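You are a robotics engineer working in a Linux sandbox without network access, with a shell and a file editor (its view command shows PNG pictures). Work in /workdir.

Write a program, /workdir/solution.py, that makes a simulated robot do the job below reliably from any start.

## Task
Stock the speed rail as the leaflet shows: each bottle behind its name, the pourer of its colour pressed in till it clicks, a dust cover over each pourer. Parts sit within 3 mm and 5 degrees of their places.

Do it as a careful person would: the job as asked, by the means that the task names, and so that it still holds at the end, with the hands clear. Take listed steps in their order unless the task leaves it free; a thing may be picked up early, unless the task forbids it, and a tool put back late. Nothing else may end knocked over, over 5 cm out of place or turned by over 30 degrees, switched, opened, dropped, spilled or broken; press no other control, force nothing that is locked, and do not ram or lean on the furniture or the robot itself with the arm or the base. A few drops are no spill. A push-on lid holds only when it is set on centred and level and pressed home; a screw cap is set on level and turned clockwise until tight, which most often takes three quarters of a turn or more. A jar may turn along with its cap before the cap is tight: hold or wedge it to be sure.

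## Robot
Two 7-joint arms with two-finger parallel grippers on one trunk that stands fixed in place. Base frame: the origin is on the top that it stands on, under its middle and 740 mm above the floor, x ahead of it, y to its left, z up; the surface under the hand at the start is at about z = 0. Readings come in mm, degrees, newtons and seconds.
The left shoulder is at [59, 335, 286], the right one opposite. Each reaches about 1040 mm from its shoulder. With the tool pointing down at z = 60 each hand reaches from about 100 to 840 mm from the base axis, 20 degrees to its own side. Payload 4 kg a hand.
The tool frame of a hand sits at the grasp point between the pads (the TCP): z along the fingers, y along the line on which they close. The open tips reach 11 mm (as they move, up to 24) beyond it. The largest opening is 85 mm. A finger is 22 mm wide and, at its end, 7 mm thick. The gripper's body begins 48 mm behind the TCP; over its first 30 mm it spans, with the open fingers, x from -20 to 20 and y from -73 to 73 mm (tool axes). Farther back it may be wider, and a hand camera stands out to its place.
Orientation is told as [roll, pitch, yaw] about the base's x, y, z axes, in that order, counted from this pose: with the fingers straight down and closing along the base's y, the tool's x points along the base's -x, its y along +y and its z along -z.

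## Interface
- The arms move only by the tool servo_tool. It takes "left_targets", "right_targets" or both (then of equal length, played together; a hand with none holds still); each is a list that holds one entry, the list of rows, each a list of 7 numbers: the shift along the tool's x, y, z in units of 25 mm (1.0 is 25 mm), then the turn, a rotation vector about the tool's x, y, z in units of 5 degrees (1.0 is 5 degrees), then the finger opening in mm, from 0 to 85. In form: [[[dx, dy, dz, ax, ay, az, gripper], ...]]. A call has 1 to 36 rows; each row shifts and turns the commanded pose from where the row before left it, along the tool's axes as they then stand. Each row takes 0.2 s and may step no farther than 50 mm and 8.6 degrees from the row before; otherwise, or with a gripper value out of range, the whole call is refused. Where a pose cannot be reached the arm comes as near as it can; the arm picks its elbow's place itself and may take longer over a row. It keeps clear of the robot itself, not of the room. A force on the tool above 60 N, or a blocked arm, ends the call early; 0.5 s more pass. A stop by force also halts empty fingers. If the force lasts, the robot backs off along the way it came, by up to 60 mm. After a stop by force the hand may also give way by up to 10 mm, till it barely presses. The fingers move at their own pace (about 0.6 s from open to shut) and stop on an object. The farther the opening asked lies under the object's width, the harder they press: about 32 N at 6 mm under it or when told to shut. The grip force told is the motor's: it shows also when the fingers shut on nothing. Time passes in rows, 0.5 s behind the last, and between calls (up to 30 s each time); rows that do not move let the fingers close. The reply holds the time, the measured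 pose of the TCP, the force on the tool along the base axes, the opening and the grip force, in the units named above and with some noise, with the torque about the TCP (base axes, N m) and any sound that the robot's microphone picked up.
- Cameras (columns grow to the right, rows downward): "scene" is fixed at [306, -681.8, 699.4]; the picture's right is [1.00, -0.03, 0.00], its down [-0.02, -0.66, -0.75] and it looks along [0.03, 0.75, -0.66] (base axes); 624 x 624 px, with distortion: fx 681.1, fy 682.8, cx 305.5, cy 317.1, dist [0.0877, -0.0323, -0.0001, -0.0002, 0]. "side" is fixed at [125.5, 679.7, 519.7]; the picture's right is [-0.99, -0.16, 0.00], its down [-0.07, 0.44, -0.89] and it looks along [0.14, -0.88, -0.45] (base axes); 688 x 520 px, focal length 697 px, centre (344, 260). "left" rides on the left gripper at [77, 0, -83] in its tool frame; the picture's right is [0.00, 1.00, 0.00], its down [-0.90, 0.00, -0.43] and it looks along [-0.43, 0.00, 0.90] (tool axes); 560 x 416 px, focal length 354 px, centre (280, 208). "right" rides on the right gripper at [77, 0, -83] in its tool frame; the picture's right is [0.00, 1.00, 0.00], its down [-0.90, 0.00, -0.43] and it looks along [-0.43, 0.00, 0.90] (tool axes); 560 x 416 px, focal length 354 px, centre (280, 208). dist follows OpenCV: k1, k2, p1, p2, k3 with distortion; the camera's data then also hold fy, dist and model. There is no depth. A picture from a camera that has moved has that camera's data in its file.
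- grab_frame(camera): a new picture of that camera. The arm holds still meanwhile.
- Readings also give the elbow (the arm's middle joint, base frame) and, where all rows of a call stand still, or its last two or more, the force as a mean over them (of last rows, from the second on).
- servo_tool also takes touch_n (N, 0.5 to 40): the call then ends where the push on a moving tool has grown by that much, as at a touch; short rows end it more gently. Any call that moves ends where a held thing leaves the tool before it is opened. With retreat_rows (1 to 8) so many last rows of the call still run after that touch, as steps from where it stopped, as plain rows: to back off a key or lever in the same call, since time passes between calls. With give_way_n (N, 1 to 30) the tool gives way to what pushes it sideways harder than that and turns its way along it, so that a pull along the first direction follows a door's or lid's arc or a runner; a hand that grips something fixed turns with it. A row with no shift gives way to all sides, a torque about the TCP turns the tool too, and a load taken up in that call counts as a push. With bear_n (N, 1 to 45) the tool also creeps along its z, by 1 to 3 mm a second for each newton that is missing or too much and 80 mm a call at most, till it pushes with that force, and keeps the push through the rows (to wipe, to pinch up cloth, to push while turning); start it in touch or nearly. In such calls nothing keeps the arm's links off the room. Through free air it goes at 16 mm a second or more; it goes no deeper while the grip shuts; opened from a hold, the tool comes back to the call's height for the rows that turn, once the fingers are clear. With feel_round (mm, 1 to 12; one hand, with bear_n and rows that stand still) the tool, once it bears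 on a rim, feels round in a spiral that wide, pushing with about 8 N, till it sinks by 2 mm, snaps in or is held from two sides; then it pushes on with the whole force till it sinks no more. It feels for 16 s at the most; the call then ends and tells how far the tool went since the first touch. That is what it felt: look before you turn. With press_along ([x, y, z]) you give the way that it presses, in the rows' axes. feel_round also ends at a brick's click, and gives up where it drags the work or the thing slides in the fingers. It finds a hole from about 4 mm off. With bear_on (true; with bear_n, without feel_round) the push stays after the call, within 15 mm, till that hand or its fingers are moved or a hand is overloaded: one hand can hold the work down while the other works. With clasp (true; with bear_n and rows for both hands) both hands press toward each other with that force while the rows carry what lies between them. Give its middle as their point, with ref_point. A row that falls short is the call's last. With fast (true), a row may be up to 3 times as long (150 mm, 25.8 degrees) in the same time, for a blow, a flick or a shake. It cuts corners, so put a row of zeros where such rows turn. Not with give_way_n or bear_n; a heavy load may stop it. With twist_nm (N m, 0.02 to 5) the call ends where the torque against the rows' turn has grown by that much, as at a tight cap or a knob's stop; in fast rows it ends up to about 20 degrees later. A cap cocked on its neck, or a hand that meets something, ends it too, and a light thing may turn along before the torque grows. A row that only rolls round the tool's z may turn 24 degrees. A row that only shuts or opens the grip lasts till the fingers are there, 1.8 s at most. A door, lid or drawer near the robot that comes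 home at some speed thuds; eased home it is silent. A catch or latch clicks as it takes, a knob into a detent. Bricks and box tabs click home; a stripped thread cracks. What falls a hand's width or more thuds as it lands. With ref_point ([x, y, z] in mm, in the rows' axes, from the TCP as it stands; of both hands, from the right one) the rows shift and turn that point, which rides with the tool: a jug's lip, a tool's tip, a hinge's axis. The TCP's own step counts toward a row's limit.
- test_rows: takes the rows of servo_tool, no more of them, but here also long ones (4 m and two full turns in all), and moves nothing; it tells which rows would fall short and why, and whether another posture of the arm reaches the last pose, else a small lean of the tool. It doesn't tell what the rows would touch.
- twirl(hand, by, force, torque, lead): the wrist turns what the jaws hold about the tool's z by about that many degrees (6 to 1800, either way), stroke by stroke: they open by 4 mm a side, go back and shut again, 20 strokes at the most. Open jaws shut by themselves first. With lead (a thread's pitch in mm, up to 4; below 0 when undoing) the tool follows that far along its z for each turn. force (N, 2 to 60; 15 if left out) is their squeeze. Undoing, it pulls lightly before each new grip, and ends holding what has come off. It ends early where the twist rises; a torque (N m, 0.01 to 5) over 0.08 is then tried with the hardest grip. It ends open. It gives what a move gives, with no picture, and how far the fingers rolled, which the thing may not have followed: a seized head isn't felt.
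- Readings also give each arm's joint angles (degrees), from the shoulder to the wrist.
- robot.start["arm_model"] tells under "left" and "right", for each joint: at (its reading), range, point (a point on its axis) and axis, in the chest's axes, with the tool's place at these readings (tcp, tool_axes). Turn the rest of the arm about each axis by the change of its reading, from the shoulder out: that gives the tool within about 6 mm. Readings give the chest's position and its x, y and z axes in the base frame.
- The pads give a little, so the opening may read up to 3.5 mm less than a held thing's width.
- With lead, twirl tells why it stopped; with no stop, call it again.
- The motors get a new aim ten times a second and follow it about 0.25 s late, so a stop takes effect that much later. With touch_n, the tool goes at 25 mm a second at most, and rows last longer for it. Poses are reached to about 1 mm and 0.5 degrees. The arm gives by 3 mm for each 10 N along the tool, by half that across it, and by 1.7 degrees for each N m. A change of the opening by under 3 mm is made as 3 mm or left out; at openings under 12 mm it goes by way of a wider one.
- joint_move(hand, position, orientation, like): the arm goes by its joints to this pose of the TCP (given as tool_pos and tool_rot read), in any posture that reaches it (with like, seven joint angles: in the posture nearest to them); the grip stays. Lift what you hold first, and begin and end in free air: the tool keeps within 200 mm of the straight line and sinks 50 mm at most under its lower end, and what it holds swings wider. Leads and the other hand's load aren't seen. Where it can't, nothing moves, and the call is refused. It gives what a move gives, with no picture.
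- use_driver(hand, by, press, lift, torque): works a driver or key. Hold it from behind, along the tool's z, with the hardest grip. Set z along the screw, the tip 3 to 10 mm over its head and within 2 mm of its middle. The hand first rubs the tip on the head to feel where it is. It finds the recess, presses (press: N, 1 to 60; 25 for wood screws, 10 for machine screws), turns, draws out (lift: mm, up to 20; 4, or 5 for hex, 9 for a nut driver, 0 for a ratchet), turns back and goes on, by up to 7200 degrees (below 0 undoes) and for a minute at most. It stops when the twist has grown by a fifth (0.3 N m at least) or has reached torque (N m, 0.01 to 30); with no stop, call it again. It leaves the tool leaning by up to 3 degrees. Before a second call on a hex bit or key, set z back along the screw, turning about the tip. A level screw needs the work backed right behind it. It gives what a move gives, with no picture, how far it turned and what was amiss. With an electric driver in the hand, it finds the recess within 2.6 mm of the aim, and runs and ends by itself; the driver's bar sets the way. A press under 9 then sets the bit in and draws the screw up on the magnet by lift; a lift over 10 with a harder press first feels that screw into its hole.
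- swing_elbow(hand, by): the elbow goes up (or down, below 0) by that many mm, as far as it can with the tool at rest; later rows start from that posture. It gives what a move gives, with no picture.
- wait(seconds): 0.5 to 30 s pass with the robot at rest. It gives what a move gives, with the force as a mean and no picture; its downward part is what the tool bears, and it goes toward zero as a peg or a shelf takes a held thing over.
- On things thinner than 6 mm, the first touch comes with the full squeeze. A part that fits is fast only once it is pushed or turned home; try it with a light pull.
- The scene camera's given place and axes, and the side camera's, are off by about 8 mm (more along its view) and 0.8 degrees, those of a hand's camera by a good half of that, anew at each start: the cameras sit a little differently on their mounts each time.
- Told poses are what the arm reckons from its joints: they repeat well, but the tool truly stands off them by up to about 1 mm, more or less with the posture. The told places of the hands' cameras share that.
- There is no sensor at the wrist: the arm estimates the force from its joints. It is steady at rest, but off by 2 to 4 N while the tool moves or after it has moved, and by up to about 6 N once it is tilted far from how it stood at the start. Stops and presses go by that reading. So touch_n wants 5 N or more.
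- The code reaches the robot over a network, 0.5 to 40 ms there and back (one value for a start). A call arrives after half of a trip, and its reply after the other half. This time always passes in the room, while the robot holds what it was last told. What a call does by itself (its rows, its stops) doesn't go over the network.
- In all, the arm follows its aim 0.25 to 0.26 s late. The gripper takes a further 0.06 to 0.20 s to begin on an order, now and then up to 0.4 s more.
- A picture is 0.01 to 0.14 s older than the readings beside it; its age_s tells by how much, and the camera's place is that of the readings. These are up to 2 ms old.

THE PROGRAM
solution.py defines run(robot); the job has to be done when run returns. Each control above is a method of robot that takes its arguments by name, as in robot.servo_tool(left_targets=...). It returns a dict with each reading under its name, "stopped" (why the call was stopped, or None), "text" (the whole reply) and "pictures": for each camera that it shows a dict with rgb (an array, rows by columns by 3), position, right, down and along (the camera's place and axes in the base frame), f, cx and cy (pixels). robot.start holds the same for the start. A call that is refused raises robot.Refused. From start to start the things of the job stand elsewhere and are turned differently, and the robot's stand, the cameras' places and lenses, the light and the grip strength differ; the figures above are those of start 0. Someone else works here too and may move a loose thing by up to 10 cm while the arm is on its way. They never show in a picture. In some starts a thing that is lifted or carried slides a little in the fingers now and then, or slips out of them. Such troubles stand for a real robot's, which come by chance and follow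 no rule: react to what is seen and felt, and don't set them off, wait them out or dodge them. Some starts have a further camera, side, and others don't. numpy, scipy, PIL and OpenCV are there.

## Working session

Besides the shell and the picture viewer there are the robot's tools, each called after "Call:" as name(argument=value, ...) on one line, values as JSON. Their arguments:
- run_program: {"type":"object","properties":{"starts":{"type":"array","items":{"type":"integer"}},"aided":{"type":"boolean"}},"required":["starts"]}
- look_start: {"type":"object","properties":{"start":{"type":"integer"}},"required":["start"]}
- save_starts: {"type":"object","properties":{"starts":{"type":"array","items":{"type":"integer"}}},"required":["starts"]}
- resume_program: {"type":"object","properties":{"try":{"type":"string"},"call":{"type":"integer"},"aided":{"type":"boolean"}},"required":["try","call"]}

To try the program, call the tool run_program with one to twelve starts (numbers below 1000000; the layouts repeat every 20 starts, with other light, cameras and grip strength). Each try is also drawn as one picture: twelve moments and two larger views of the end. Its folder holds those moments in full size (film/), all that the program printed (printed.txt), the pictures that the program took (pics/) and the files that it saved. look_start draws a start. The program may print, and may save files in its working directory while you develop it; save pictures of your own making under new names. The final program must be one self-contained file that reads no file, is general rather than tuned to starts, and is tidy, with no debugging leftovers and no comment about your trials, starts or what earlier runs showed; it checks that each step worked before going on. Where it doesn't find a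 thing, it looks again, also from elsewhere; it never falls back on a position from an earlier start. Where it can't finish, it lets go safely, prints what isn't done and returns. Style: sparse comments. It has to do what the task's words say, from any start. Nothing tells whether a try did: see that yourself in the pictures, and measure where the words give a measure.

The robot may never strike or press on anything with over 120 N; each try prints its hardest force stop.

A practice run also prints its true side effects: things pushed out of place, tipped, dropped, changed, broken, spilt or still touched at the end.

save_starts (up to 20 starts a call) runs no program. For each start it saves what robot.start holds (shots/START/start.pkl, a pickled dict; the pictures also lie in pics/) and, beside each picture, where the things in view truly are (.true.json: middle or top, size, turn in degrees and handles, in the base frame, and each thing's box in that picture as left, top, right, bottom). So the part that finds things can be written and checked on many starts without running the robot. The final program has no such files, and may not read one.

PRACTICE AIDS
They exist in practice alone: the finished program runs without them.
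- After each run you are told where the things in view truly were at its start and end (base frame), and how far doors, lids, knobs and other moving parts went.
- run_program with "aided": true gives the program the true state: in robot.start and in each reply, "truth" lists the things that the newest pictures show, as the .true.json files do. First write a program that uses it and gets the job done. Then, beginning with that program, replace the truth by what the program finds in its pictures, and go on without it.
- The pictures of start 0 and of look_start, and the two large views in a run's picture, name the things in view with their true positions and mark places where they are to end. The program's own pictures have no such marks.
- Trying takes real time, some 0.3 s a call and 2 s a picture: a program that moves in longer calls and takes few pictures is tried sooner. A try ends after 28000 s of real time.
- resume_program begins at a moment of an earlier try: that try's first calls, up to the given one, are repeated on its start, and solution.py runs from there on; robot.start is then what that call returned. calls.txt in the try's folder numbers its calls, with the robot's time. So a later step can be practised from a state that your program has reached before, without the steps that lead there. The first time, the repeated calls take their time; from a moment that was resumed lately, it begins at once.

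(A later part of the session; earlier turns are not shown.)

```bash
cd /workdir/dev && sed -n 310,565p m2.py
```

```text
            start, end = (arm.position, arm.angles), arm.rest
            poses = self.route(arm, start, end, hand_spheres(arm.width), floor=300)
            if not poses or arm.go(*poses, step=45.0):
                arm.unwind()

    def look_from(self, arm, position, angles, floor=0.0):
        arm.grip = 85.0
        self.travel(arm, position, angles, floor=floor)
        self.views.append(arm.look())
        return self.views[-1]

    def calibrate_on_rail(self, arm):
        """Looks over the counter till it sees the rail, then at the rail from three sides; returns it and the views."""
        s, views = arm.sign, []
        for x, y, yaw in ((300, 0, 90), (400, 120, 180), (400, -120, 180), (330, 250, 180), (300, 100, 45)):
            views.append(self.look_from(arm, [x, y * s, 400], [0, 0, yaw * s], 380))
            rail = find_rail(views) if len(views) > 1 else None
            if rail:
                for offset, yaw in (([0, 40 * s, 0], 180), ([0, -30 * s, 0], 90), ([-85, 0, 0], 0)):
                    views.append(self.look_from(arm, rail.foot + offset + UP * 180, [0, 0, yaw * s]))
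                rail, = calibrate(arm.camera, views, [calibrate_roughly(arm.camera, views, find_rail(views) or rail)])
                note('wells', refine(rail, views, LEVEL).quality)
                if refine(rail, views, LEVEL).quality > 0.55:
                    return rail, views
        raise Trouble('the rail was not found')

    def survey(self, arm):
        """Finds the rail and the parts in sight, and calibrates the hand's camera on them."""
        rail, views = self.calibrate_on_rail(arm)
        found = []
        for shape, colour in [*itertools.product((BOTTLE, POURER), HUES), (COVER, 'black')]:
            model, count = Part(shape, colour, UP * STANCES[shape][0][0]), 4 if shape is COVER else 1
            found += [part for part in find_like(model, views, COUNTER, count)[:count] if part.quality > 0.55]
        arm.rail, *fitted = calibrate(arm.camera, views, [rail, *found])
        note('camera', arm.camera.shift.round(1), (arm.camera.turn * 1000).round(1), 'rail', arm.rail.foot.round(1), bearing(arm.rail.axis), len(found))
        for part, rough in zip(fitted, found):
            part.quality = rough.quality
            covers = [key for key in self.parts if key[0] is COVER]
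            same = [key for key in covers if np.linalg.norm(self.parts[key].foot - part.foot) < 25]
            key = (part.shape, part.colour) if part.shape is not COVER else same[0] if same else (COVER, len(covers))
            if key not in self.parts or part.quality > self.parts[key].quality:
                self.parts[key] = part
        self.rail = arm.rail
        self.names = self.names or read_names(arm.rail, views)

    def explore(self):
        for arm in self.arms:
            arm.unwind()
        for arm in self.arms:
            self.survey(arm)
        self.leaflet = find_leaflet(self.rail, self.views)
        covers = [self.parts.pop(key) for key in list(self.parts) if key[0] is COVER]
        covers = sorted(sorted(covers, key=lambda p: -p.quality)[:4], key=lambda p: p.foot @ self.rail.axis)
        self.parts.update({(COVER, i): cover for i, cover in enumerate(covers)})
        for key in [*itertools.product((BOTTLE, POURER), HUES), *((COVER, i) for i in range(4))]:
            if key not in self.parts:
                with contextlib.suppress(Trouble):
                    self.hunt(key, [])
        row = np.array([part.foot for part in self.others() if part.shape is POURER and not part.fallen])
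        if len(row) > 1:
            self.block = row.mean(0) * [1, 1, 0.5], np.linalg.svd(row - row.mean(0))[2][0]
        for arm, pitch in itertools.product(self.arms, (-10, -20)):
            if not self.names:
                view = self.look_from(arm, self.rail.foot - 70 * self.rail.back + UP * 130, [0, pitch, 10 * arm.sign])
                self.names = read_names(arm.rail, [view])
        if not self.names:
            raise Trouble('the names on the rail could not be read')
        note(self.names, 'leaflet', *(self.leaflet or ()))

    def locate(self, key, view):
        """Finds the part again, close to where it was and at the same height and tilt; tells whether it did."""
        part, others = self.parts[key], self.others(key)
        found = [adjust(part, [view], others)]
        if found[0].quality < SEEN or part.foot[2] < 100 and likeness(found[0], [view], others) < 0.1:
            found = [p for p in find_like(part, [view], around(part.foot, 130), 2, others) if p.quality > 0.5]
        note('locate', *([found[0].foot - part.foot, found[0].quality] if found else []))
        if found:
            self.parts[key] = found[0]
        return bool(found)

    def refresh(self, view, skip):
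        """Keeps up with the loose parts in plain sight, which someone may have moved."""
        for key, part in list(self.parts.items()):
            if key != skip and key not in self.home and not part.fallen:
                if len(model_edges(view, part, self.others(key))[0]) > 0.8 * len(part.edges(view.origin)[0]):
                    self.locate(key, view)

    def look_round(self, centre):
        """Pictures of the counter about this point from three sides, all by one hand."""
        yaws = np.arange(-30, 320, 15.0)
        options = []
        for arm, height in itertools.product(self.arms, (290, 350)):
            angles = np.c_[0 * yaws, 0 * yaws, yaws * arm.sign]
            spheres = hand_spheres(85)
            for pull in (0, 0.15, 0.3, 0.5):
                position = np.r_[centre[:2] + pull * ([360, 130 * arm.sign] - centre[:2]), height]
                room = (self.clearance(placed(spheres, position, angles)) - spheres[:, 3]).min(-1)
                usable = angles[(arm.strain(position, angles) < 6) & (room > 15)]
                if len(usable) > 10:
                    cost = 100 * pull + height / 20 + 5 * arm.resting - len(usable) / 2
                    options.append((cost, len(options), arm, position, usable))
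        if not options:
            return []
        *_, arm, position, usable = min(options)
        half = len(usable) // 2
        stops = usable[[0, half, -1] if half < 9 else [half - 7, half, half + 7]]
        order = 1 if abs(arm.angles[2]) < abs(stops[1, 2]) else -1
        return [self.look_from(arm, position, angles, 280) for angles in stops[::order]]

    def spot(self, key, views, centre):
        """The part's likeliest pose in these views, standing or fallen, or None."""
        shape, colour = key[0], key[1] if key[0] is not COVER else 'black'
        others, area = self.others(key), around(centre, 250)
        blind = [view.without(others) for view in views]
        possible = lambda parts: [p for p in parts if self.clearance(p.middle, key, False) > 0.4 * shape.radius][:1]
        seated = [Part(shape, colour, seat_of(shape, self.rail, i)) for i in range(4)]
        found = ranked([adjust(part, views, others) for part in seated], views, others)
        for height, way in STANCES[shape]:
            found += possible(find_like(Part(shape, colour, UP * height, UP * way), blind, area, 2, others))
        if all(part.quality < 0.75 for part in found):
            found += possible(find_fallen(shape, colour, views, area, others))
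        note('spot', *[x for p in found for x in (p.middle.round(1), round(p.tilt), round(bearing(p.axis)), p.quality)])
        return max((part for part in found if part.quality > 0.5), key=lambda part: part.quality, default=None)

    def hunt(self, key, centres):
        """Looks for a part about these places, and then all over the counter."""
        self.parts.pop(key, None)
        self.strayed.add(key)
        centres, glimpses = [*centres, *(np.array([x, y, 0.0]) for y in (0, -260, 260) for x in (450, 220))], []
        while centres:
            centre = centres.pop(0)
            views = self.look_round(centre)
            part = self.spot(key, views, centre) if views else None
            if part and np.linalg.norm((part.middle - centre)[:2]) < 110:
                self.parts[key] = part
                return
            if part:
                if all(np.linalg.norm(part.middle - other.middle) > 30 for other in glimpses) and len(glimpses) < 5:
                    centres.insert(0, part.middle)
                glimpses.append(part)
        if not glimpses:
            raise Trouble('it was not found')
        self.parts[key] = max(glimpses, key=lambda part: part.quality)


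# ---------------------------------------------------------------- the job

NOUNS = {BOTTLE: 'bottle', POURER: 'pourer', COVER: 'dust cover'}
HOVER = {BOTTLE: 66.0, POURER: 48.0, COVER: 76.0}
LIFT = 78.0

# How to move a part: the hand, its angles and opening for taking it, and where, at what yaw and how it is set down.
Plan = collections.namedtuple('Plan', 'arm take opening seat yaw lying')


def grip_on(part):
    """Where along its axis a part is gripped, and its width there."""
    if part.shape is BOTTLE:
        return (70.0, 54.0) if part.fallen else (135.0, 27.0)
    return (15.3, 27.7) if part.shape is POURER else (46.0, 35.2)


def grasp_point(part, angles):
    """The TCP's place for gripping the part at each of these angles, with the pads' corners off the counter."""
    height, width = grip_on(part)
    x, _, z = np.moveaxis(orientation(angles), -1, 0)
    corner = lambda way: 11 * (abs(x @ way) + abs(z @ way))
    contact = part.foot + (height + (corner(part.axis) - 11) * (part.shape is POURER))[..., None] * part.axis
    contact[..., 2] = np.maximum(contact[..., 2], corner(UP) + 3)
    return contact - (tip_reach(width) - 11) * z


def over(part, point):
    """The place above this point at which the fingers clear the part."""
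    return np.r_[point[:2], part.spheres()[:, 2].max() + 48]


def setting_pose(load, seat, yaw, lying):
    """The hand's pose that has the load upright with its foot at the seat, or level with its middle there."""
    lean = -np.degrees(np.arctan2(-load.axis[0], -load.axis[2]))
    angles = np.stack(np.broadcast_arrays(0.0, lean - lying * np.copysign(90, lean), yaw), -1)
    return seat - orientation(angles) @ (load.middle if lying else load.foot), angles


class Job(Bar):
    def __init__(self, robot):
        super().__init__(robot)
        self.moving, self.origin, self.undone, self.rolled = None, None, {}, collections.Counter()

    def awkwardness(self, arm, key, positions, angles, opening):
        """What speaks against these poses of the hand: the joints' ends, things close by, unseen corners."""
        cost = arm.strain(positions, angles) + arm.strain(positions + UP * LIFT, angles)
        usable, spheres = np.isfinite(cost), hand_spheres(opening)
        if usable.any():
            points = placed(spheres, positions[usable], angles[usable])
            radii, finger = spheres[:, 3], spheres[:, 2] > -12
            gaps = self.clearance(points, key) - radii
            tightness = np.maximum(np.where(finger, 3 * (4 - gaps), 30 - gaps), 0).max(-1)
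            cost[usable] += np.where(gaps.min(-1) < 0, np.inf, tightness)
            if self.parts[key].fallen or abs(angles[0, 1]) > 10:
                low = ~finger * np.interp(points[..., 2] - radii, [40, 100, 175, 176], [0.5, 0.15, 0.1, 0])
                cost[usable] += (low * np.maximum(np.minimum(radii, 20) - self.emptiness(points), 0)).sum(-1)
        return cost

    def prospect(self, key, middles, axes):
        """How awkward it would be to take the part at a slant, once it lies in each of these ways."""
        costs, opening = [], grip_on(self.parts[key])[1] + 22
        for arm, half_turns in itertools.product(self.arms, range(-2, 3)):
            angles = np.broadcast_arrays(0.0, 45 * (-1) ** half_turns, bearing(axes) + 180 * half_turns)
            costs.append(self.awkwardness(arm, key, middles + UP * 13, np.stack(angles, -1), opening))
        return np.minimum(np.min(costs, 0), 150)

    def free_spots(self, key, height, reach):
        """Places over the bare counter with the most room round them, up to this reach."""
        spots = np.array([[(x, y, 0.0) for y in range(-400, 401, 25)] for x in range(200, 480, 25)])
        room = np.minimum(self.clearance(spots + UP * 200, key) - 30, self.clearance(spots + UP * 20, key, False))
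        room = np.minimum(room, np.minimum(self.emptiness(spots) + 20, reach))
        score = (room > 45) * (room + 500 - np.linalg.norm(spots - self.parts[key].foot, axis=-1) / 100)
        return np.reshape([spots[k] for k in peaks(score, 8, 3)], (-1, 3)) + UP * height

    def ways(self, key, seat):
        """The ways to move the part, best first: base cost, the hand's lean from its axis, seats, whether it lies."""
        shape = key[0]
        if not self.parts[key].fallen:
            return [(abs(lean), lean, seat[None], False) for lean in (0, -15, 15, -28, 28)]
        seats = seat[None] if shape is POURER else self.free_spots(key, 0, 70)
        upright = [(0, lean, seats, False) for lean in (-45, 45, -60, 60, -75, 75) + (-30, 30) * (shape is not BOTTLE)]
        spots, base = self.free_spots(key, shape.radius, 110), 55 + 40 * self.rolled[key]
        return upright + [(base, lean, spots, True) for lean in (-90, 90, -70, 70, -110, 110, -130, 130)]

    def plan(self, key, seat, turn):
        """The least awkward way to bring the part to its seat, turned by so much, or else a step nearer to that."""
        part, options = self.parts[key], []
        width = grip_on(part)[1]
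        for (base, lean, seats, lying), arm in itertools.product(self.ways(key, seat), self.arms):
            if options and min(options)[0] < base:
                break
            yaws = np.arange(-120, 391, 15.0) * arm.sign + (bearing(part.axis) % 15 if part.tilt > 6 else 0)
            takes = np.c_[0 * yaws, wrap(lean + np.degrees(np.arctan2(heading(yaws) @ part.axis, part.axis[2]))), yaws]
            takes = takes[(abs(heading(yaws + 90) @ part.axis) < 0.12) & (abs(takes[:, 1]) < 80)]
            if not len(takes) or not len(seats):
                continue
            grasps, openings = grasp_point(part, takes), width + np.array([22, 9])
            first = np.array([self.awkwardness(arm, key, grasps, takes, opening) for opening in openings]) + [[0], [10]]
            openings, first = openings[first.argmin(0)], first.min(0)
            first += 3 * arm.resting + abs(takes[:, 1]) / 6 * part.fallen
            first += np.minimum(abs(takes - arm.angles).max(1), 8) / 3 + abs(takes[:, 2] - arm.angles[2]) / 60
            if turn is not None:  # a spout that points at the camera is hard to read
                first += 25 * (abs(wrap(takes[:, 2] + 180 + turn - bearing(self.rail.axis))) < 62)
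            if not np.isfinite(first).any():
                continue
            axes = orientation(takes[first.argmin()])
            load = Part(part.shape, part.colour, (part.foot - grasps[first.argmin()]) @ axes, part.axis @ axes)
            feet = np.repeat(seats, len(yaws), 0)
            ends, puts = setting_pose(load, feet, np.tile(yaws + (turn or 0), len(seats)), lying)
            last = self.awkwardness(arm, key, ends, puts, width + 22) + np.linalg.norm(feet - part.foot, axis=1) / 50
```

```bash
cd /workdir/dev && sed -n 1,340p v2.py
```

```text
"""Stocks the speed rail: bottles behind their names, pourers clicked in, dust covers on."""
import collections
import contextlib
import copy
import functools
import itertools

import cv2
import numpy as np
from scipy import ndimage, optimize
from scipy.spatial.transform import Rotation

UP = np.array([0.0, 0.0, 1.0])
# For each colour: the hues at which it fades in and out, and the least saturation at each of them.
HUES = {'green': ([48, 62, 170, 195], [0.24, 0.22, 0.18, 0.18]),
        'yellow': ([35, 38, 55, 70], [0.66, 0.6, 0.3, 0.3]),
        'orange': ([8, 14, 26, 29], [0.48, 0.5, 0.62, 0.66]),
        'purple': ([-105, -85, 2, 14], [0.15, 0.15, 0.2, 0.25])}
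RAIL_TOP, RAIL_SIZE, WELL_PITCH, WELL_RADIUS, WELL_FLOOR = 44.0, (326.0, 84.0), 80.0, 28.4, 4.0
LEAFLET_WIDTH = 420.0


def unit(v):
    return v / (np.linalg.norm(v, axis=-1, keepdims=True) + 1e-12)


def heading(degrees):
    a = np.radians(degrees)
    return np.stack([np.cos(a), np.sin(a), np.zeros_like(a)], -1)


def bearing(v):
    return np.degrees(np.arctan2(v[..., 1], v[..., 0]))


def dot(a, b):
    return (a * b).sum(-1)


def wrap(degrees):
    return (degrees + 180.0) % 360.0 - 180.0


def ramp(x, none, full):
    return np.clip((x - none) / (full - none), 0, 1)


def turned(v, rotvec):
    return Rotation.from_rotvec(rotvec).apply(v)


def lattice(xs, ys, zs):
    return np.stack(np.meshgrid(xs, ys, zs, indexing='ij'), -1).squeeze()


def sample(image, uv):
    flat = uv.reshape(-1, 2).astype(np.float32)
    count = len(flat)
    flat = np.concatenate([flat, np.zeros((-count % 256 or 256 * (count == 0), 2), np.float32)]).reshape(-1, 256, 2)
    out = cv2.remap(image, flat, None, cv2.INTER_LINEAR, borderMode=cv2.BORDER_REPLICATE)
    return out.reshape(-1, *image.shape[2:])[:count].reshape(*uv.shape[:-1], *image.shape[2:])


def tip_reach(opening):
    """How far the fingertips lie beyond the TCP at this opening."""
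    return np.sqrt(57.15 ** 2 - (opening / 2 - 5.4) ** 2) - 33.1


def finger_pieces(opening):
    """Corners of the convex pieces of both fingers, in the tool's frame."""
    y, z = opening / 2, tip_reach(opening)
    pieces = [[(11, y, z), (11, y + 8, z), (11, y + 8, z - 38), (11, y, z - 38)],
              [(8, y + 7, z - 6), (8, y + 13, z - 7), (8, y + 17, z - 30), (8, y + 7, z - 38)],
              [(14, y + 3, z - 38), (14, y + 20, z - 38), (12, y + 26, z - 44),
               (14, 42 + y / 2, -58), (19, 12 + y / 2, -55)]]
    return [np.array([(x * sx, y * sy, z) for x, y, z in piece for sx in (-1, 1)])
            for piece in pieces for sy in (-1, 1)]


# ---------------------------------------------------------------- pictures

class Camera:
    """What is learnt about a hand's camera: the error of its mount, and its colour cast."""

    def __init__(self):
        self.shift, self.turn, self.gain, self.known = np.zeros(3), np.zeros(3), None, False

    def balance(self, rgb):
        """Scales the colours so that the counter's wood always looks the same."""
        if self.gain is None:
            px = rgb[::3, ::3].reshape(-1, 3).astype(float) + 1
            wood = px[(px[:, 0] > 1.35 * px[:, 2]) & (px[:, 0] > 1.1 * px[:, 1]) & (px[:, 0] < 250) & (px[:, 1] > 70)]
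            if len(wood) < 500:
                return rgb / np.float32(255)
            self.gain = np.array([1.30, 1.0, 0.62]) / np.median(wood / wood[:, 1:2], 0)
        return (rgb * (self.gain / 255)).astype(np.float32)


class View:
    def __init__(self, picture, camera, tool, opening):
        self.camera, self.tool, self.opening = camera, tool, opening
        self.told_origin = np.array(picture['position'], float)
        self.told_axes = np.array([picture[k] for k in ('right', 'down', 'along')], float).T
        self.f, self.centre = picture['f'], np.array([picture['cx'], picture['cy']]) - 0.5
        rgb = self.rgb = cv2.GaussianBlur(camera.balance(picture['rgb']), (0, 0), 0.7)
        self.lab = cv2.cvtColor(np.clip(rgb, 0, 1), cv2.COLOR_RGB2Lab) * np.float32([0.8, 1, 1])
        self.hsv = cv2.cvtColor(rgb, cv2.COLOR_RGB2HSV)
        self.mask_fingers()
        self.level = float(np.median(self.hsv[..., 2][self.open > 0]))
        self.masks = {}

    @property
    def origin(self):
        return self.told_origin + self.told_axes @ self.camera.shift

    @property
    def axes(self):
        return self.told_axes @ Rotation.from_rotvec(self.camera.turn).as_matrix()

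    def project(self, points):
        q = (points - self.origin) @ self.axes
        return q[..., :2] / np.maximum(q[..., 2:], 1.0) * self.f + self.centre

    def mask_fingers(self):
        self.open = np.ones(self.lab.shape[:2], np.float32)
        for piece in finger_pieces(self.opening):
            uv = self.project(self.tool[0] + piece @ self.tool[1].T)
            cv2.fillConvexPoly(self.open, cv2.convexHull(np.int32(uv)), 0)
        self.open = cv2.erode(self.open, np.ones((7, 7) if self.camera.known else (35, 35)))
        self.open[:2] = self.open[-2:] = self.open[:, :2] = self.open[:, -2:] = 0

    def mask(self, colour):
        """How much each pixel looks like this colour, from 0 to 1."""
        if colour not in self.masks:
            hue, sat, value = cv2.split(self.hsv)
            hue, value = (hue + 130) % 360 - 130, value / self.level
            if colour == 'black':
                m = ramp(value, 1.0, 0.6) * ramp(sat * value, 0.33, 0.15)
                m *= 1 - self.mask('green') - self.mask('purple')
            elif colour == 'steel':
                m = ramp(sat, 0.33, 0.2) * ramp(value, 0.15, 0.3)
            elif colour == 'wood':
                m = (abs(hue - 34) < 9) & (abs(sat - 0.5) < 0.2) & (value > 0.62)
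            else:
                hues, pale = HUES[colour]
                m = np.interp(hue, hues, [0, 1, 1, 0]) * ramp(sat - np.interp(hue, hues, pale), 0, 0.08)
                m *= ramp(value, 0.35, 0.5) if colour in ('orange', 'yellow') else ramp(value, 0.1, 0.18)
            self.masks[colour] = m.astype(np.float32)
        return self.masks[colour]

    def sees(self, uv):
        return sample(self.open, uv) > 0.99

    def bare(self):
        return cv2.distanceTransform(np.uint8(self.mask('wood') * self.open), cv2.DIST_L2, 3)

    def emptiness(self, points):
        """How far round each point nothing but bare counter is seen."""
        return sample(self.bare, self.project(points)) * ((points - self.origin) @ self.axes[:, 2]) / self.f

    def without(self, parts):
        """The same view, blind where these parts stand."""
        view = copy.copy(self)
        view.open = self.open.copy()
        for part in parts:
            for low, high, r in part.shape.hull:
                points = np.vstack([part.ring(r + 1, z, 12) for z in (low, high)])
                if ((points - self.origin) @ self.axes[:, 2]).min() > 20:
                    cv2.fillConvexPoly(view.open, cv2.convexHull(np.int32(self.project(points))), 0)
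        return view


# ---------------------------------------------------------------- models

class Shape:
    """A round part. Outline, visible rings and spots that bear its colour are (radius, height); hull lists enclosing
    cylinders (low, high, radius). Standing, it is seen between the heights in shown, and in colour above tinted."""

    def __init__(self, outline, rings, spots=(), hull=(), shown=(-np.inf, np.inf), tinted=0.0):
        self.r, self.z = np.array(outline, float).T
        self.rings, self.spots, self.hull, self.shown, self.tinted = rings, spots, hull, shown, tinted
        self.radius, self.low, self.high = self.r.max(), self.z[0], self.z[-1]
        self.middle = (self.low + self.high) / 2

    def radius_at(self, z):
        return np.interp(z, self.z, self.r, left=-1, right=-1)

    def lowest(self, feet, axes):
        rise = axes[..., 2:]
        return feet[..., 2] + (self.z * rise - self.r * np.sqrt(np.maximum(1 - rise ** 2, 0))).min(-1)


BOTTLE = Shape([(25, 0), (27.05, 2), (27.05, 90), (26.4, 98), (24.6, 106), (22.3, 111), (19, 116), (14.7, 122),
                (12.6, 127), (12.5, 143.5), (13.95, 144), (13.95, 149.3), (12.8, 150)],
               [(27, 2.2), (27.3, 61.6), (27.2, 88), (14, 149.5), (8.8, 149.1)],
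               [(27, 4), (27, 28), (27, 52), (25, 104), (22, 111), (19, 116), (14, 122), (13, 138), (15, 148)],
               [(0, 112, 27), (112, 124, 21), (124, 150, 14)], tinted=94)
POURER = Shape([(4.5, -22), (7, -18), (7.8, -0.01), (17.5, 0), (17.5, 3.2), (14, 3.21), (14, 17.7), (11, 20.9),
                (3.3, 20.91), (2.8, 42)],
               [(17.5, 0.01), (17.5, 3.2), (14, 3.6), (14, 17.7), (11, 20.9)], [(17, 2), (14, 8), (14, 16)],
               [(-22, 0, 8), (0, 21, 17.5), (21, 60, 11)], shown=(0, 20.95))
COVER = Shape([(17.75, 0), (17.75, 60.8), (15.2, 64.1)], [(15.9, 0), (17.8, 0), (17.8, 60.8), (15.2, 64.1)],
              [(18, 3), (18, 22), (18, 41), (18, 60)], [(0, 64, 18)])
SPOUT = Shape([(2.7, 0), (2.3, 18.3)], [])
TIP, VENT, WELL = (Shape([(r, -0.01), (r, 0)], [(r, 0)]) for r in (2.3, 1.4, WELL_RADIUS))


class Part:
    """A round part at a place: the foot of its axis (a pourer's flange), and the axis."""

    def __init__(self, shape, colour, foot, axis=UP):
        self.shape, self.colour = shape, colour
        self.foot, self.axis = np.array(foot, float), np.array(axis, float)
        self.quality = 0.0

    def at(self, height):
        return self.foot + height * self.axis

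    def ring(self, radius, height, count):
        e1 = unit(np.cross(self.axis, [0.31, 0.87, 0.38]))
        t = np.linspace(0, 2 * np.pi, count, endpoint=False)[:, None]
        return self.at(height) + radius * (np.cos(t) * e1 + np.sin(t) * np.cross(self.axis, e1))

    def moved(self, shift, turn=np.zeros(3), pivot=np.zeros(3)):
        return Part(self.shape, self.colour, pivot + shift + turned(self.foot - pivot, turn), turned(self.axis, turn))

    def flipped(self):
        return Part(self.shape, self.colour, self.at(2 * self.shape.middle), -self.axis)

    @property
    def middle(self):
        return self.at(self.shape.middle)

    @property
    def tilt(self):
        return float(np.degrees(np.arccos(np.clip(self.axis[2], -1, 1))))

    @property
    def fallen(self):
        return self.tilt > 20

    def spheres(self):
        """Small spheres (x, y, z, radius) that cover the part's surface."""
        rings = [self.ring(r - 3, z, 8) for low, high, r in self.shape.hull
                 for z in np.linspace(low + 3, high - 3, int((high - low) / 30) + 2)]
        return np.pad(np.vstack(rings), ((0, 0), (0, 1)), constant_values=3)

    def hides(self, points, eye, beyond=False):
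        """Whether the part lies between each point and the eye (or anywhere on that line)."""
        way = unit(eye - points)
        span = np.hypot(self.shape.radius, (self.shape.high - self.shape.low) / 2)
        nearest = dot(self.middle - points, way)
        start = nearest - span if beyond else np.maximum(nearest - span, 1.5)
        t = start[:, None] + np.linspace(0, 1, 64) * np.maximum(nearest + span - start, 0)[:, None]
        d = points - self.foot
        z = (d @ self.axis)[:, None] + t * (way @ self.axis)[:, None]
        r2 = dot(d, d)[:, None] + 2 * t * dot(d, way)[:, None] + t * t - z * z
        return (np.sqrt(np.maximum(r2, 0)) < self.shape.radius_at(z) - 0.25).any(1)

    def edges(self, eye):
        """Points on the edges seen from the eye, with the normals of their planes of sight."""
        s, a = self.shape, self.axis
        h = (eye - self.foot) @ a
        near = eye - self.foot - h * a
        d = np.linalg.norm(near) + 1e-6
        e1 = near / d
        e2 = np.cross(a, e1)
        z = np.arange(s.low + 0.7, s.high, 1.5)
        r = s.radius_at(z)
        segment = np.searchsorted(s.z, z) - 1
        slope = np.diff(s.r)[segment] / np.diff(s.z)[segment]
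        c = (r - slope * (z - h)) / d
        z, r, slope, c = (np.tile(v[abs(c) < 0.98], 2)[:, None] for v in (z, r, slope, c))
        out = c * e1 + np.sqrt(1 - c * c) * np.repeat([1, -1], len(c) // 2)[:, None] * e2
        points, normals = [self.foot + z * a + r * out], [unit(out - slope * a)]
        for r, z in s.rings:
            points.append(self.ring(r, z, 48))
            out = points[-1] - self.at(z)
            n = unit(np.cross(np.cross(a, out), points[-1] - eye))
            normals.append(n * np.sign(dot(n, out))[:, None])
        points, normals = np.concatenate(points), np.concatenate(normals)
        z = (points - self.foot) @ a
        seen = ~self.hides(points, eye) & (self.fallen | (z > s.shown[0]) & (z < s.shown[1]))
        return points[seen], normals[seen]


class Rail:
    """The rail: the middle of its top, and its direction from the leaflet's left to its right."""

    def __init__(self, foot, axis):
        self.foot, self.axis = np.array(foot, float), np.array(axis, float)
        self.middle, self.back = self.foot, np.cross(UP, self.axis)

    def moved(self, shift, turn=np.zeros(3), pivot=np.zeros(3)):
        return Rail(pivot + shift + turned(self.foot - pivot, turn), turned(self.axis, turn))

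    def well(self, index):
        return self.foot + (index - 1.5) * WELL_PITCH * self.axis

    def edges(self, eye):
        out = heading(np.arange(0, 360, 6.0))
        points = np.concatenate([self.well(i) + WELL_RADIUS * out for i in range(4)])
        normals = unit(np.cross(np.tile(np.cross(UP, out), (4, 1)), points - eye))
        return points, normals


# ---------------------------------------------------------------- fitting models to pictures

def model_edges(view, model, others):
    """The model's visible edges: points, pixels, image normals and pixels per mm of shift."""
    eye = view.origin
    points, normals = model.edges(eye)
    uv = view.project(points)
    keep = view.sees(uv)
    for other in others:
        sight = unit(model.middle - eye)
        if np.linalg.norm(np.cross(other.middle - eye, sight)) < 250:
            keep[keep] = ~other.hides(points[keep], eye)
    points, normals, uv = points[keep], normals[keep], uv[keep]
    across = normals @ view.axes[:, :2]
    depth = (points - eye) @ view.axes[:, 2]
    return points, uv, unit(across), normals * (view.f / depth / np.linalg.norm(across, axis=1))[:, None]


def edge_profile(view, uv, across, reach):
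    """Edge strength across each model edge, in steps of half a pixel."""
    steps = np.arange(-reach - 0.5, reach + 0.6, 0.5)
    line = uv[:, None] + steps[:, None] * across[:, None]
    along = (across[:, ::-1] * [1, -1])[:, None]
    values = (sample(view.lab, line + along) + sample(view.lab, line - along) + sample(view.lab, line)) / 3
    return steps[1:-1], np.linalg.norm(values[:, 2:] - values[:, :-2], axis=2)


def match_edges(view, model, others, reach):
    """For each model edge, how far off the picture's edge lies, and how much that counts."""
    points, uv, across, slope = model_edges(view, model, others)
    steps, strength = edge_profile(view, uv, across, reach)
    inner = strength[:, 1:-1]
    crests = (inner >= strength[:, :-2]) & (inner > strength[:, 2:])
```

```bash
cd /workdir/dev && sed -n 340,681p v2.py; cat fin.py mk.sh ed1.py end.py nl.sh
```

```text
    crests = (inner >= strength[:, :-2]) & (inner > strength[:, 2:])
    rating = crests * np.sqrt(inner) * np.exp(-0.5 * (steps[1:-1] / (0.7 * reach)) ** 2)
    rows, k = np.arange(len(uv)), rating.argmax(1) + 1
    a, b, c = strength[rows, k - 1], strength[rows, k], strength[rows, k + 1]
    offset = steps[k] + 0.25 * np.clip((a - c) / np.minimum(a - 2 * b + c, -1e-6), -1, 1)
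    weight = np.clip((b - 0.8) / 3.0, 0, 1) * (rating.max(1) > 0)
    return points, slope, offset, weight


def jacobian(points, slope, pivot):
    return np.hstack([slope, np.cross(points - pivot, slope)])


ON_TABLE = np.diag([30.0, 30, 0, 0, 0, 0])
LEVEL = np.diag([30.0, 30, 0, 0, 0, 0.3])
FREE = np.diag([30.0, 30, 30, 0.3, 0.3, 0.3])


def refine(model, views, freedom, others=(), pivot=None, reaches=(4, 3, 2, 2, 2)):
    """Fits the model to the views' edges. The columns of freedom are the likely shifts and turns about the pivot."""
    pivot = model.middle if pivot is None else pivot
    x, fitted = np.zeros(freedom.shape[1]), model
    for reach in reaches:
        lhs, rhs, good, count = np.eye(len(x)), -x, 0.0, 0
        for view in views:
            points, slope, offset, weight = match_edges(view, fitted, others, reach)
            rows = jacobian(points, slope, pivot) @ freedom
            good, count = good + (weight * (abs(offset) < 1)).sum(), count + len(offset)
            weight = weight / (1 + (offset / (0.3 * reach)) ** 2)
            lhs, rhs = lhs + rows.T @ (rows * weight[:, None]), rhs + rows.T @ (weight * offset)
        x = x + np.linalg.solve(lhs, rhs)
        twist = freedom @ x
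        fitted = model.moved(twist[:3], twist[3:], pivot)
    fitted.quality = good / max(count, 40)
    return fitted


def search(model, views, twists, others=(), pivot=None):
    """Moves the model by that one of the given small twists which best suits the views' edges."""
    pivot = model.middle if pivot is None else pivot
    total = np.zeros(len(twists))
    for view in views:
        points, uv, across, slope = model_edges(view, model, others)
        if len(uv):
            offsets = twists @ jacobian(points, slope, pivot).T
            reach = min(np.ceil(abs(offsets).max()) + 2, 90)
            strength = edge_profile(view, uv, across, reach)[1]
            strength = strength / (strength + 4)
            strength -= 0.7 * ndimage.uniform_filter1d(strength, 15, axis=1)
            k = np.clip(np.rint((offsets + reach) * 2).astype(int), 0, strength.shape[1] - 1)
            total += strength[np.arange(len(uv)), k].sum(1)
    best = twists[total.argmax()]
    return model.moved(best[:3], best[3:], pivot)


def grid(*spans):
    """All sums of multiples of the given twists; each span is (twist, count to either side)."""
    steps = np.array(list(itertools.product(*(range(-n, n + 1) for _, n in spans))), float)
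    return steps @ np.array([twist for twist, _ in spans], float)


def level_grid(reach, step, turn=0.0, turns=0):
    n = int(round(reach / step))
    return grid(([step, 0, 0, 0, 0, 0], n), ([0, step, 0, 0, 0, 0], n), ([0, 0, 0, 0, 0, np.radians(turn)], turns))


def cube_grid(step, count):
    return grid(*[(step * way, count) for way in np.eye(6)[:3]])


def settle(model, views, freedom):
    """The best fit of the model, at its height, within some 18 mm of where it is."""
    starts = (search(model.moved(shift[:3]), views, level_grid(6, 1)) for shift in level_grid(12, 12))
    return max((refine(start, views, freedom, reaches=(3, 2, 2)) for start in starts), key=lambda fit: fit.quality)


def calibrate_roughly(camera, views, rail):
    """A first guess at the camera's mount, from where each well appears in each view alone; returns the rail."""
    sightings = []
    for view, i in itertools.product(views, range(4)):
        well = Part(WELL, 'steel', rail.well(i))
        if len(model_edges(view, well, ())[0]) > 0.7 * len(well.edges(view.origin)[0]):
            well = settle(well, [view], ON_TABLE)
            if well.quality > 0.35:
                sightings.append((view, i, view.project(well.foot)))

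    def misfit(x):
        camera.shift, camera.turn = 4 * x[:3], 0.008 * x[3:6]
        wells = shifted(x).well
        return np.concatenate([0.5 * x[:6], 0.02 * x[6:]] + [view.project(wells(i)) - uv for view, i, uv in sightings])

    shifted, x = lambda x: rail.moved([*x[6:8], 0], UP * x[8] / 200, rail.foot), np.zeros(9)
    for loss, scale in (('soft_l1', 2.0), ('cauchy', 1.5)):
        x = optimize.least_squares(misfit, x, loss=loss, f_scale=scale, max_nfev=30).x
    misfit(x)
    return shifted(x)


def calibrate(camera, views, models):
    """Adjusts the camera's mount together with the places of things seen from several sides."""
    camera.known = True
    for view in views:
        view.mask_fingers()
    prior = 1 / np.array([4, 4, 4, 0.008, 0.008, 0.008]) ** 2
    for reach in (4, 3, 3, 2, 2, 2):
        size = 6 + 3 * len(models)
        lhs, rhs = np.diag(np.r_[prior, np.tile([0.01, 0.01, 10], len(models))]), np.zeros(size)
        rhs[:6] = -prior * np.r_[camera.shift, camera.turn]
        for view, (i, model) in itertools.product(views, enumerate(models)):
            others = [m for m in models if m is not model and isinstance(m, Part)]
            points, slope, offset, weight = match_edges(view, model, others, reach)
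            rows = np.zeros((len(offset), size))
            mount = -jacobian(points, slope, view.origin)
            rows[:, :6] = np.hstack([mount[:, :3] @ view.told_axes, mount[:, 3:] @ view.told_axes])
            rows[:, 6 + 3 * i:9 + 3 * i] = jacobian(points, slope, model.middle)[:, [0, 1, 5]]
            weight = 0.3 * weight / (1 + (offset / (0.3 * reach)) ** 2)
            lhs, rhs = lhs + rows.T @ (rows * weight[:, None]), rhs + rows.T @ (weight * offset)
        x = np.linalg.solve(lhs, rhs)
        camera.shift, camera.turn = camera.shift + x[:3], camera.turn + x[3:6]
        models = [m.moved([dx, dy, 0], UP * turn, m.middle) for m, (dx, dy, turn) in zip(models, x[6:].reshape(-1, 3))]
    return models


# ---------------------------------------------------------------- finding things

def peaks(score, count, apart):
    top = np.argwhere((score == ndimage.maximum_filter(score, apart, mode='nearest')) & (score > 0))
    return sorted(map(tuple, top), key=lambda k: -score[k])[:count]


def tally(views, colour, points):
    """In how many views each point is in sight, and in how many it shows this colour."""
    pixels = [(view, view.project(points)) for view in views]
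    return np.sum([(view.sees(uv), view.sees(uv) * sample(view.mask(colour), uv)) for view, uv in pixels], 0)


def find_rail(views):
    """The steel oblong of the rail's size that stands free on the counter, or None."""
    step, yaws, scores = 3.0, np.arange(-178, -1, 2.0), []
    plane = lattice(np.arange(60, 660, step), np.arange(-480, 480, step), RAIL_TOP)
    seen, steel = tally(views, 'steel', plane)
    steel = np.float32((2 * steel - seen) / np.maximum(seen, 1.3))
    cells = np.stack(np.meshgrid(*[np.arange(-66, 67) * step] * 2, indexing='ij'), -1)
    for axis in heading(yaws):
        outside = (abs(cells @ np.array([axis, np.cross(UP, axis)])[:, :2].T) - np.array(RAIL_SIZE) / 2).max(-1)
        kernel = (outside < 0) - 1.5 * ((outside > 4) & (outside < 28))
        scores.append(cv2.filter2D(steel, -1, np.float32(kernel / abs(kernel).sum()), borderType=cv2.BORDER_CONSTANT))
    k, i, j = np.unravel_index(np.argmax(scores), np.shape(scores))
    note('rough rail', scores[k][i, j], np.sort([s[:, abs(np.arange(320) - j) > 70].max() for s in scores])[-1])
    return Rail(plane[i, j], heading(yaws[k])) if scores[k][i, j] > 0.65 else None


def find_leaflet(rail, views):
    """The middle of the leaflet's foot, where the bare counter ends behind the rail, and its direction; or None."""
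    along, behind, found = np.arange(-450, 451, 10.0), np.arange(70, 400, 3.0), []
    for axis in heading(bearing(rail.axis) + np.arange(-10, 11, 2.0)):
        plane = rail.foot * [1, 1, 0] + along[:, None, None] * axis + behind[:, None] * np.cross(UP, axis)
        seen, wood = tally(views, 'wood', plane)
        step = ndimage.correlate1d(wood / np.maximum(seen, 1), [0.25] * 4 + [-0.25] * 4)
        step *= ndimage.minimum_filter1d(seen, 9) > 0
        score = ndimage.uniform_filter1d(step - 0.15, int(LEAFLET_WIDTH / 10) + 1, axis=0, mode='constant')
        found.append((score.max(), len(found), plane.reshape(-1, 3)[score.argmax()], axis))
    return max(found)[2:] if max(found)[0] > 0.2 else None


def read_names(rail, views):
    """The colours of the bars over the rail's names, from left to right, or None."""
    tints = np.array([(-0.9, -0.7, -0.9), (0.05, -0.05, -0.65), (-0.05, -0.55, -0.9), (-0.55, -0.8, -0.5)])
    along, height = np.meshgrid(np.arange(-30, 31, 2.0), np.arange(28, 36, 0.5))
    bars = [[], [], [], []]
    for view, i in itertools.product(views, range(4)):
        front = rail.well(i) * [1, 1, 0] - rail.back * RAIL_SIZE[1] / 2
        uv = view.project(front + along[..., None] * rail.axis + height[..., None] * UP)
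        if unit(front - view.origin) @ rail.back > 0.25 and view.sees(uv).all():
            bars[i].append(np.median(np.log(sample(view.rgb, uv) + 0.02), axis=(0, 1)))
    if all(bars):
        seen, known = ((v - v.mean(0)) @ (np.eye(3) - 0.27) for v in (np.array([np.mean(b, 0) for b in bars]), tints))
        match = seen @ known.T / np.linalg.norm(seen) / np.linalg.norm(known)
        *_, second, best = sorted((match[range(4), order].sum(), order) for order in itertools.permutations(range(4)))
        note('names', round(best[0], 2), round(second[0], 2))
        if best[0] > max(0.7, second[0] + 0.04):
            return [list(HUES)[k] for k in best[1]]


def colour_score(shape, colour, feet, axes, views, fallen=False):
    """For many trial poses at once: how much of the part, and how little beside it, would show its colour."""
    spots = [(r, z, shape.radius, colour) for r, z in shape.spots if fallen or z > shape.tinted]
    spots += [(5, z, 8, 'black') for z in (-12, -18) if fallen and shape is POURER]
    total, seen = np.zeros(feet.shape[:-1]), np.zeros(feet.shape[:-1])
    for view in views:
        side = unit(np.cross(axes, feet - view.origin))
        for (r, z, widest, paint), way in itertools.product(spots, (-1, 1)):
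            inner, outer = (view.project(feet + z * axes + way * across * side) for across in (0.75 * r, widest + 4))
            visible = view.sees(inner)
            total += visible * sample(view.mask(paint), inner) * (1 - 0.6 * sample(view.mask(paint), outer))
            seen += visible
    return total / np.maximum(seen + 1, (3 if fallen and len(views) > 1 else 1.5) * len(spots))


def likeness(part, views, others=()):
    """How well the part's outline parts its colour from the rest, from 0 to 1."""
    contrast = []
    for view in views:
        points, uv, across, slope = model_edges(view, part, others)
        z = (points - part.foot) @ part.axis
        rim = ~part.hides(points + 1.5 * unit(slope), view.origin, beyond=True)
        rim &= (z > (0 if part.fallen else part.shape.tinted) - 0.1) & (z < part.shape.shown[1])
        gap = (2 + 1.5 * np.linalg.norm(slope, axis=1, keepdims=True)) * across
        contrast += list((sample(view.mask(part.colour), uv - gap) - sample(view.mask(part.colour), uv + gap))[rim])
    return max(np.sum(contrast), 0) / max(len(contrast), 30)


def ranked(parts, views, others):
    """The parts by how well both their edges and their colour suit the views, without doubles."""
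    kept = []
    for part in parts:
        part.quality = np.sqrt(part.quality * likeness(part, views, others))
    for part in sorted(parts, key=lambda p: -p.quality):
        rivals = kept + [other for other in others if other.shape is part.shape]
        if all(np.linalg.norm(part.middle - rival.middle) > 1.5 * part.shape.radius for rival in rivals):
            kept.append(part)
    return kept


def adjust(part, views, others=(), reach=4.0):
    """Fits a part that is close to where it is believed to be, keeping its height."""
    part = search(part, views, level_grid(reach, 0.5, 2.0, 3 * part.fallen), others)
    return refine(part, views, LEVEL, others, reaches=(3, 2, 2))


def adjust_closely(part, view, others):
    """Fits a part that is right before the camera, where an error of a millimetre in height shows."""
    part = search(adjust(part, [view], others, 6), [view], cube_grid(0.5, 7), others)
    freedom = np.diag([30, 30, 3, 0.04 * part.fallen, 0.04 * part.fallen, 0.3])
    return refine(part, [view], freedom, others, reaches=(3, 2, 2))


def find_like(model, views, area, count=1, others=()):
    """Parts at the model's height and tilt with their feet in the area (x0, x1, y0, y1), the likeliest first."""
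    feet = lattice(np.arange(*area[:2], 4.0), np.arange(*area[2:], 4.0), model.foot[2])
    score = ndimage.gaussian_filter(colour_score(model.shape, model.colour, feet, model.axis, views, model.fallen), 1.0)
    rough = [search(model.moved(feet[k] - model.foot), views, level_grid(18, 1), others)
             for k in peaks(score * (score > 0.25), 3 * count + 3, 7)]
    return ranked([adjust(part, views, others) for part in rough], views, others)


def find_fallen(shape, colour, views, area, others):
    """Parts that lie or lean in the area, the likeliest first. It takes views from several sides."""
    random = np.random.default_rng(0)
    blind = [view.without(others) for view in views]
    core = 105.0 if shape is BOTTLE else shape.middle

    def rate(cores, axes):
        feet = cores - core * axes
        lowest = shape.lowest(feet, axes)
        unlikely = 0.03 * np.maximum(-lowest, 0) + 0.001 * abs(lowest)
        return colour_score(shape, colour, feet, axes, blind, True) - unlikely

    heights = shape.radius + np.array([0, 12, 28, 44])
    cells = lattice(np.arange(*area[:2], 6.0), np.arange(*area[2:], 6.0), heights).reshape(-1, 3)
    seen, inside = tally(blind, colour, cells)
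    cells = cells[inside > 0.6 * np.maximum(seen, 2)]
    if not len(cells):
        return []
    cores = cells[random.integers(len(cells), size=20000)]
    axes = unit(random.normal(size=cores.shape) * [1, 1, 0.3])
    score = rate(cores, axes)
    for spread, count in ((1.0, 24), (0.7, 16), (0.5, 12), (0.3, 8), (0.2, 6)):
        best = []
        while len(best) < count and score.max() > -1:
            best.append(score.argmax())
            score[(np.linalg.norm(cores - cores[best[-1]], axis=1) < shape.radius) & (axes @ axes[best[-1]] > 0.8)] = -1
        cores = np.repeat(cores[best], 300, 0) + spread * 5 * random.normal(size=(300 * len(best), 3))
        axes = unit(np.repeat(axes[best], 300, 0) + spread * 0.2 * random.normal(size=cores.shape))
        score = rate(cores, axes)
    best = score.reshape(-1, 300).argmax(1) + 300 * np.arange(len(best))
    guesses = [Part(shape, colour, cores[k] - core * axes[k], axes[k]) for k in best]
    if shape is POURER:
        guesses = aim_pourer(guesses[score[best].argmax()], views, others)
    found = []
    for part in guesses:
        sideways = unit(np.cross(part.axis, UP))
        shifts = grid(*[(np.r_[1.3 * way, 0, 0, 0], 4) for way in (part.axis, sideways, np.cross(sideways, part.axis))])
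        turns = grid(*[(np.r_[0, 0, 0, 0.03 * way], 5) for way in (sideways, np.cross(sideways, part.axis))])
        for twists in (shifts, turns, shifts):
            part = search(part, views, twists, others)
        found += [refine(p, views, FREE, others) for p in [part, part.flipped()][:1 + (shape is COVER)]]
    return ranked(found, views, others)


def squareness(view, part, others):
    """How much the picture's edges run along the part's outline rather than across it, from -1 to 1."""
    _, uv, across, _ = model_edges(view, part, others)
    square, askew = (edge_profile(view, uv, n, 0.5)[1].mean(1) for n in (across, across[:, ::-1] * [1, -1]))
    return np.mean((square - askew) / (square + askew + 1)) if len(uv) > 4 else 0.15


def aim_pourer(rough, views, others):
    """The likeliest poses of a fallen pourer. Its coloured body is nearly a ball, so only edges tell its axis."""
    rise, fits = np.linspace(-0.5, 0.99, 130)[:, None], []
    for axis in rise * UP + np.sqrt(1 - rise ** 2) * heading(137.5 * np.arange(len(rise))):
        part = Part(POURER, rough.colour, rough.middle - POURER.middle * axis, axis)
        part = refine(search(part, views, cube_grid(1.5, 3), others), views, FREE, others, reaches=(3, 2))
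        stem = Part(SPOUT, 'steel', part.at(24), part.axis)
        fits.append((part.quality * (0.3 + np.mean([squareness(view, stem, []) for view in views])), len(fits), part))
    return [part for *_, part in sorted(fits)[-6:]]


def right_way_round(cover, view, others):
    """Whether the cover's mouth is at the end where it is believed to be. A mouth shows fainter edges than a top."""
    bonus = 0.085 if 45 < cover.tilt < 135 else 0.015
    rate = lambda p: adjust_closely(p, view, others).quality + bonus * (dot(view.origin - p.foot, p.axis) < 0)
    return rate(cover) > rate(cover.flipped())


def spout_direction(pourer, view):
    """The yaw in which the spout bends away from the upright pourer's axis."""
    def strength(yaw):
        way = heading(yaw)
        spout = Part(SPOUT, 'steel', pourer.at(42.4), unit(8 * way + 16.5 * pourer.axis))
        tip = Part(TIP, 'steel', spout.at(SPOUT.high), spout.axis)
        vent = Part(VENT, 'steel', pourer.at(23.7) - 7.5 * way)
        return squareness(view, spout, []) + squareness(view, tip, []) + squareness(view, vent, [spout, pourer])

    return max(max(np.arange(0, 360, 4.0), key=strength) + np.arange(-4, 4.1), key=strength)


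def fit_in_hand(part, view):
    """The held part's pose, given where it was before it may have slid or swung between the pads."""
    x, y, z = view.tool[1].T
    pivot, step = view.tool[0] + 10 * z, 1.5 if part.shape is BOTTLE else 5.0
    twists = grid((np.r_[0.5 * x, 0, 0, 0], 7), (np.r_[0.4 * y, 0, 0, 0], 6), (np.r_[0.7 * z, 0, 0, 0], 7))
    freedom = np.array([np.r_[5 * x, 0, 0, 0], np.r_[2 * y, 0, 0, 0], np.r_[10 * z, 0, 0, 0],
                        np.r_[0, 0, 0, 0.04 / step ** 1.5 * y]]).T
    fits = []
    for slide, swing in [(0, 0), *itertools.product((0, 9, 18), np.arange(-5, 6))]:
        guess = search(part.moved(-slide * UP, np.radians(swing * step) * y, pivot), [view], twists, pivot=pivot)
        fit = refine(guess, [view], freedom, pivot=pivot, reaches=(3, 2, 2, 2))
        fits.append((fit.quality - 0.01 * abs(swing) * step - 0.002 * slide, len(fits), fit))
        if fits[0][0] > 0.8:
            break
    return max(fits)[2]
import re
s=open('v2.py').read()+open('m2.py').read()
s=re.sub(r'def note\(\*words\):\n.*\n\n\n','',s)
s=re.sub(r'^ *note\(.*\n','',s,flags=re.M)
assert 'note(' not in s
compile(s,'solution.py','exec')
open('../solution.py','w').write(s); open('final.py','w').write(s)
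print(len(s.splitlines()))
cd /workdir/dev; cat v2.py m2.py > S.py; cat S.py rec.py > ../solution.py
if [ -n "$1" ]; then sed -i "s/^INJECT=\[\]; SEED=0; FRAC=.*/$1/" ../solution.py; fi
def edit(name, pairs):
    s=open(name).read()
    for a,b in pairs:
        assert s.count(a)==1,(name,s.count(a),a)
        s=s.replace(a,b)
    open(name,'w').write(s)
from dv import *
import os,re
for d in sorted(glob.glob('/workdir/runs/'+sys.argv[1])):
    print(os.path.basename(d),open(d+'/printed.txt').read().strip()[:300])
    L=[l.strip() for l in open(d+'/notes.log')];out=[];cur='explore';last=None
    for l in L:
        w=None
        if l.startswith('=='):cur=l[3:].replace('dust ','');last=None
        elif l.startswith('INJ'):w='I'+l[7:]
        elif l.startswith('trouble'):w=None if 'slipped' in l and last and last[0]=='I' else 'T:'+l[8:34]
        elif l.startswith('spot'):
            c=re.findall(r'\[([^\]]*)\] (\d+) (-?\d+) ([\d.]+)',l)
            if c:b=max(c,key=lambda c:float(c[3]));w='s('+','.join(str(round(float(x))) for x in b[0].split(','))+f') t{b[1]} q{b[3]}' if float(b[3])>.5 else 's-'
        elif l.startswith('ends'):a=l.split();w='FLIP' if float(a[2])>float(a[1])+.02 else None
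        elif l.startswith('nudge'):w='N'+' '.join(l.split()[1:4])
        elif l.startswith('unreached'):w='U'
        elif l.startswith('spout') and abs(float(l.split()[1]))>3.2:w=l
        elif l.startswith('plan') and l.endswith(('True','False')):a=re.findall(r'\[([^\]]*)\]',l);w='p'+l.split()[2][0]+'/'.join(str(round(float(x.split(',')[1]))) for x in a[:2])+'L'*l.endswith('True')
        elif l.startswith('placed') and last:w='ok'
        if w and w!=last:
            if cur: out.append('\n  ['+cur+']');cur=''
            out.append(w);last=w
    print(' '.join(out))
cat /workdir/runs/$1/notes.log | python -c "
import sys,re
for l in sys.stdin: print(re.sub(r'(\d+\.\d\d)\d+',r'\1',l.rstrip()).replace('.0,',',').replace('.0]',']').replace(', ',','))" | cut -c1-${3:-100} | awk '/^==/{printf "\n"}{printf "%s | ",$0}' | sed -n "${2:-1,99}p" ; echo
```

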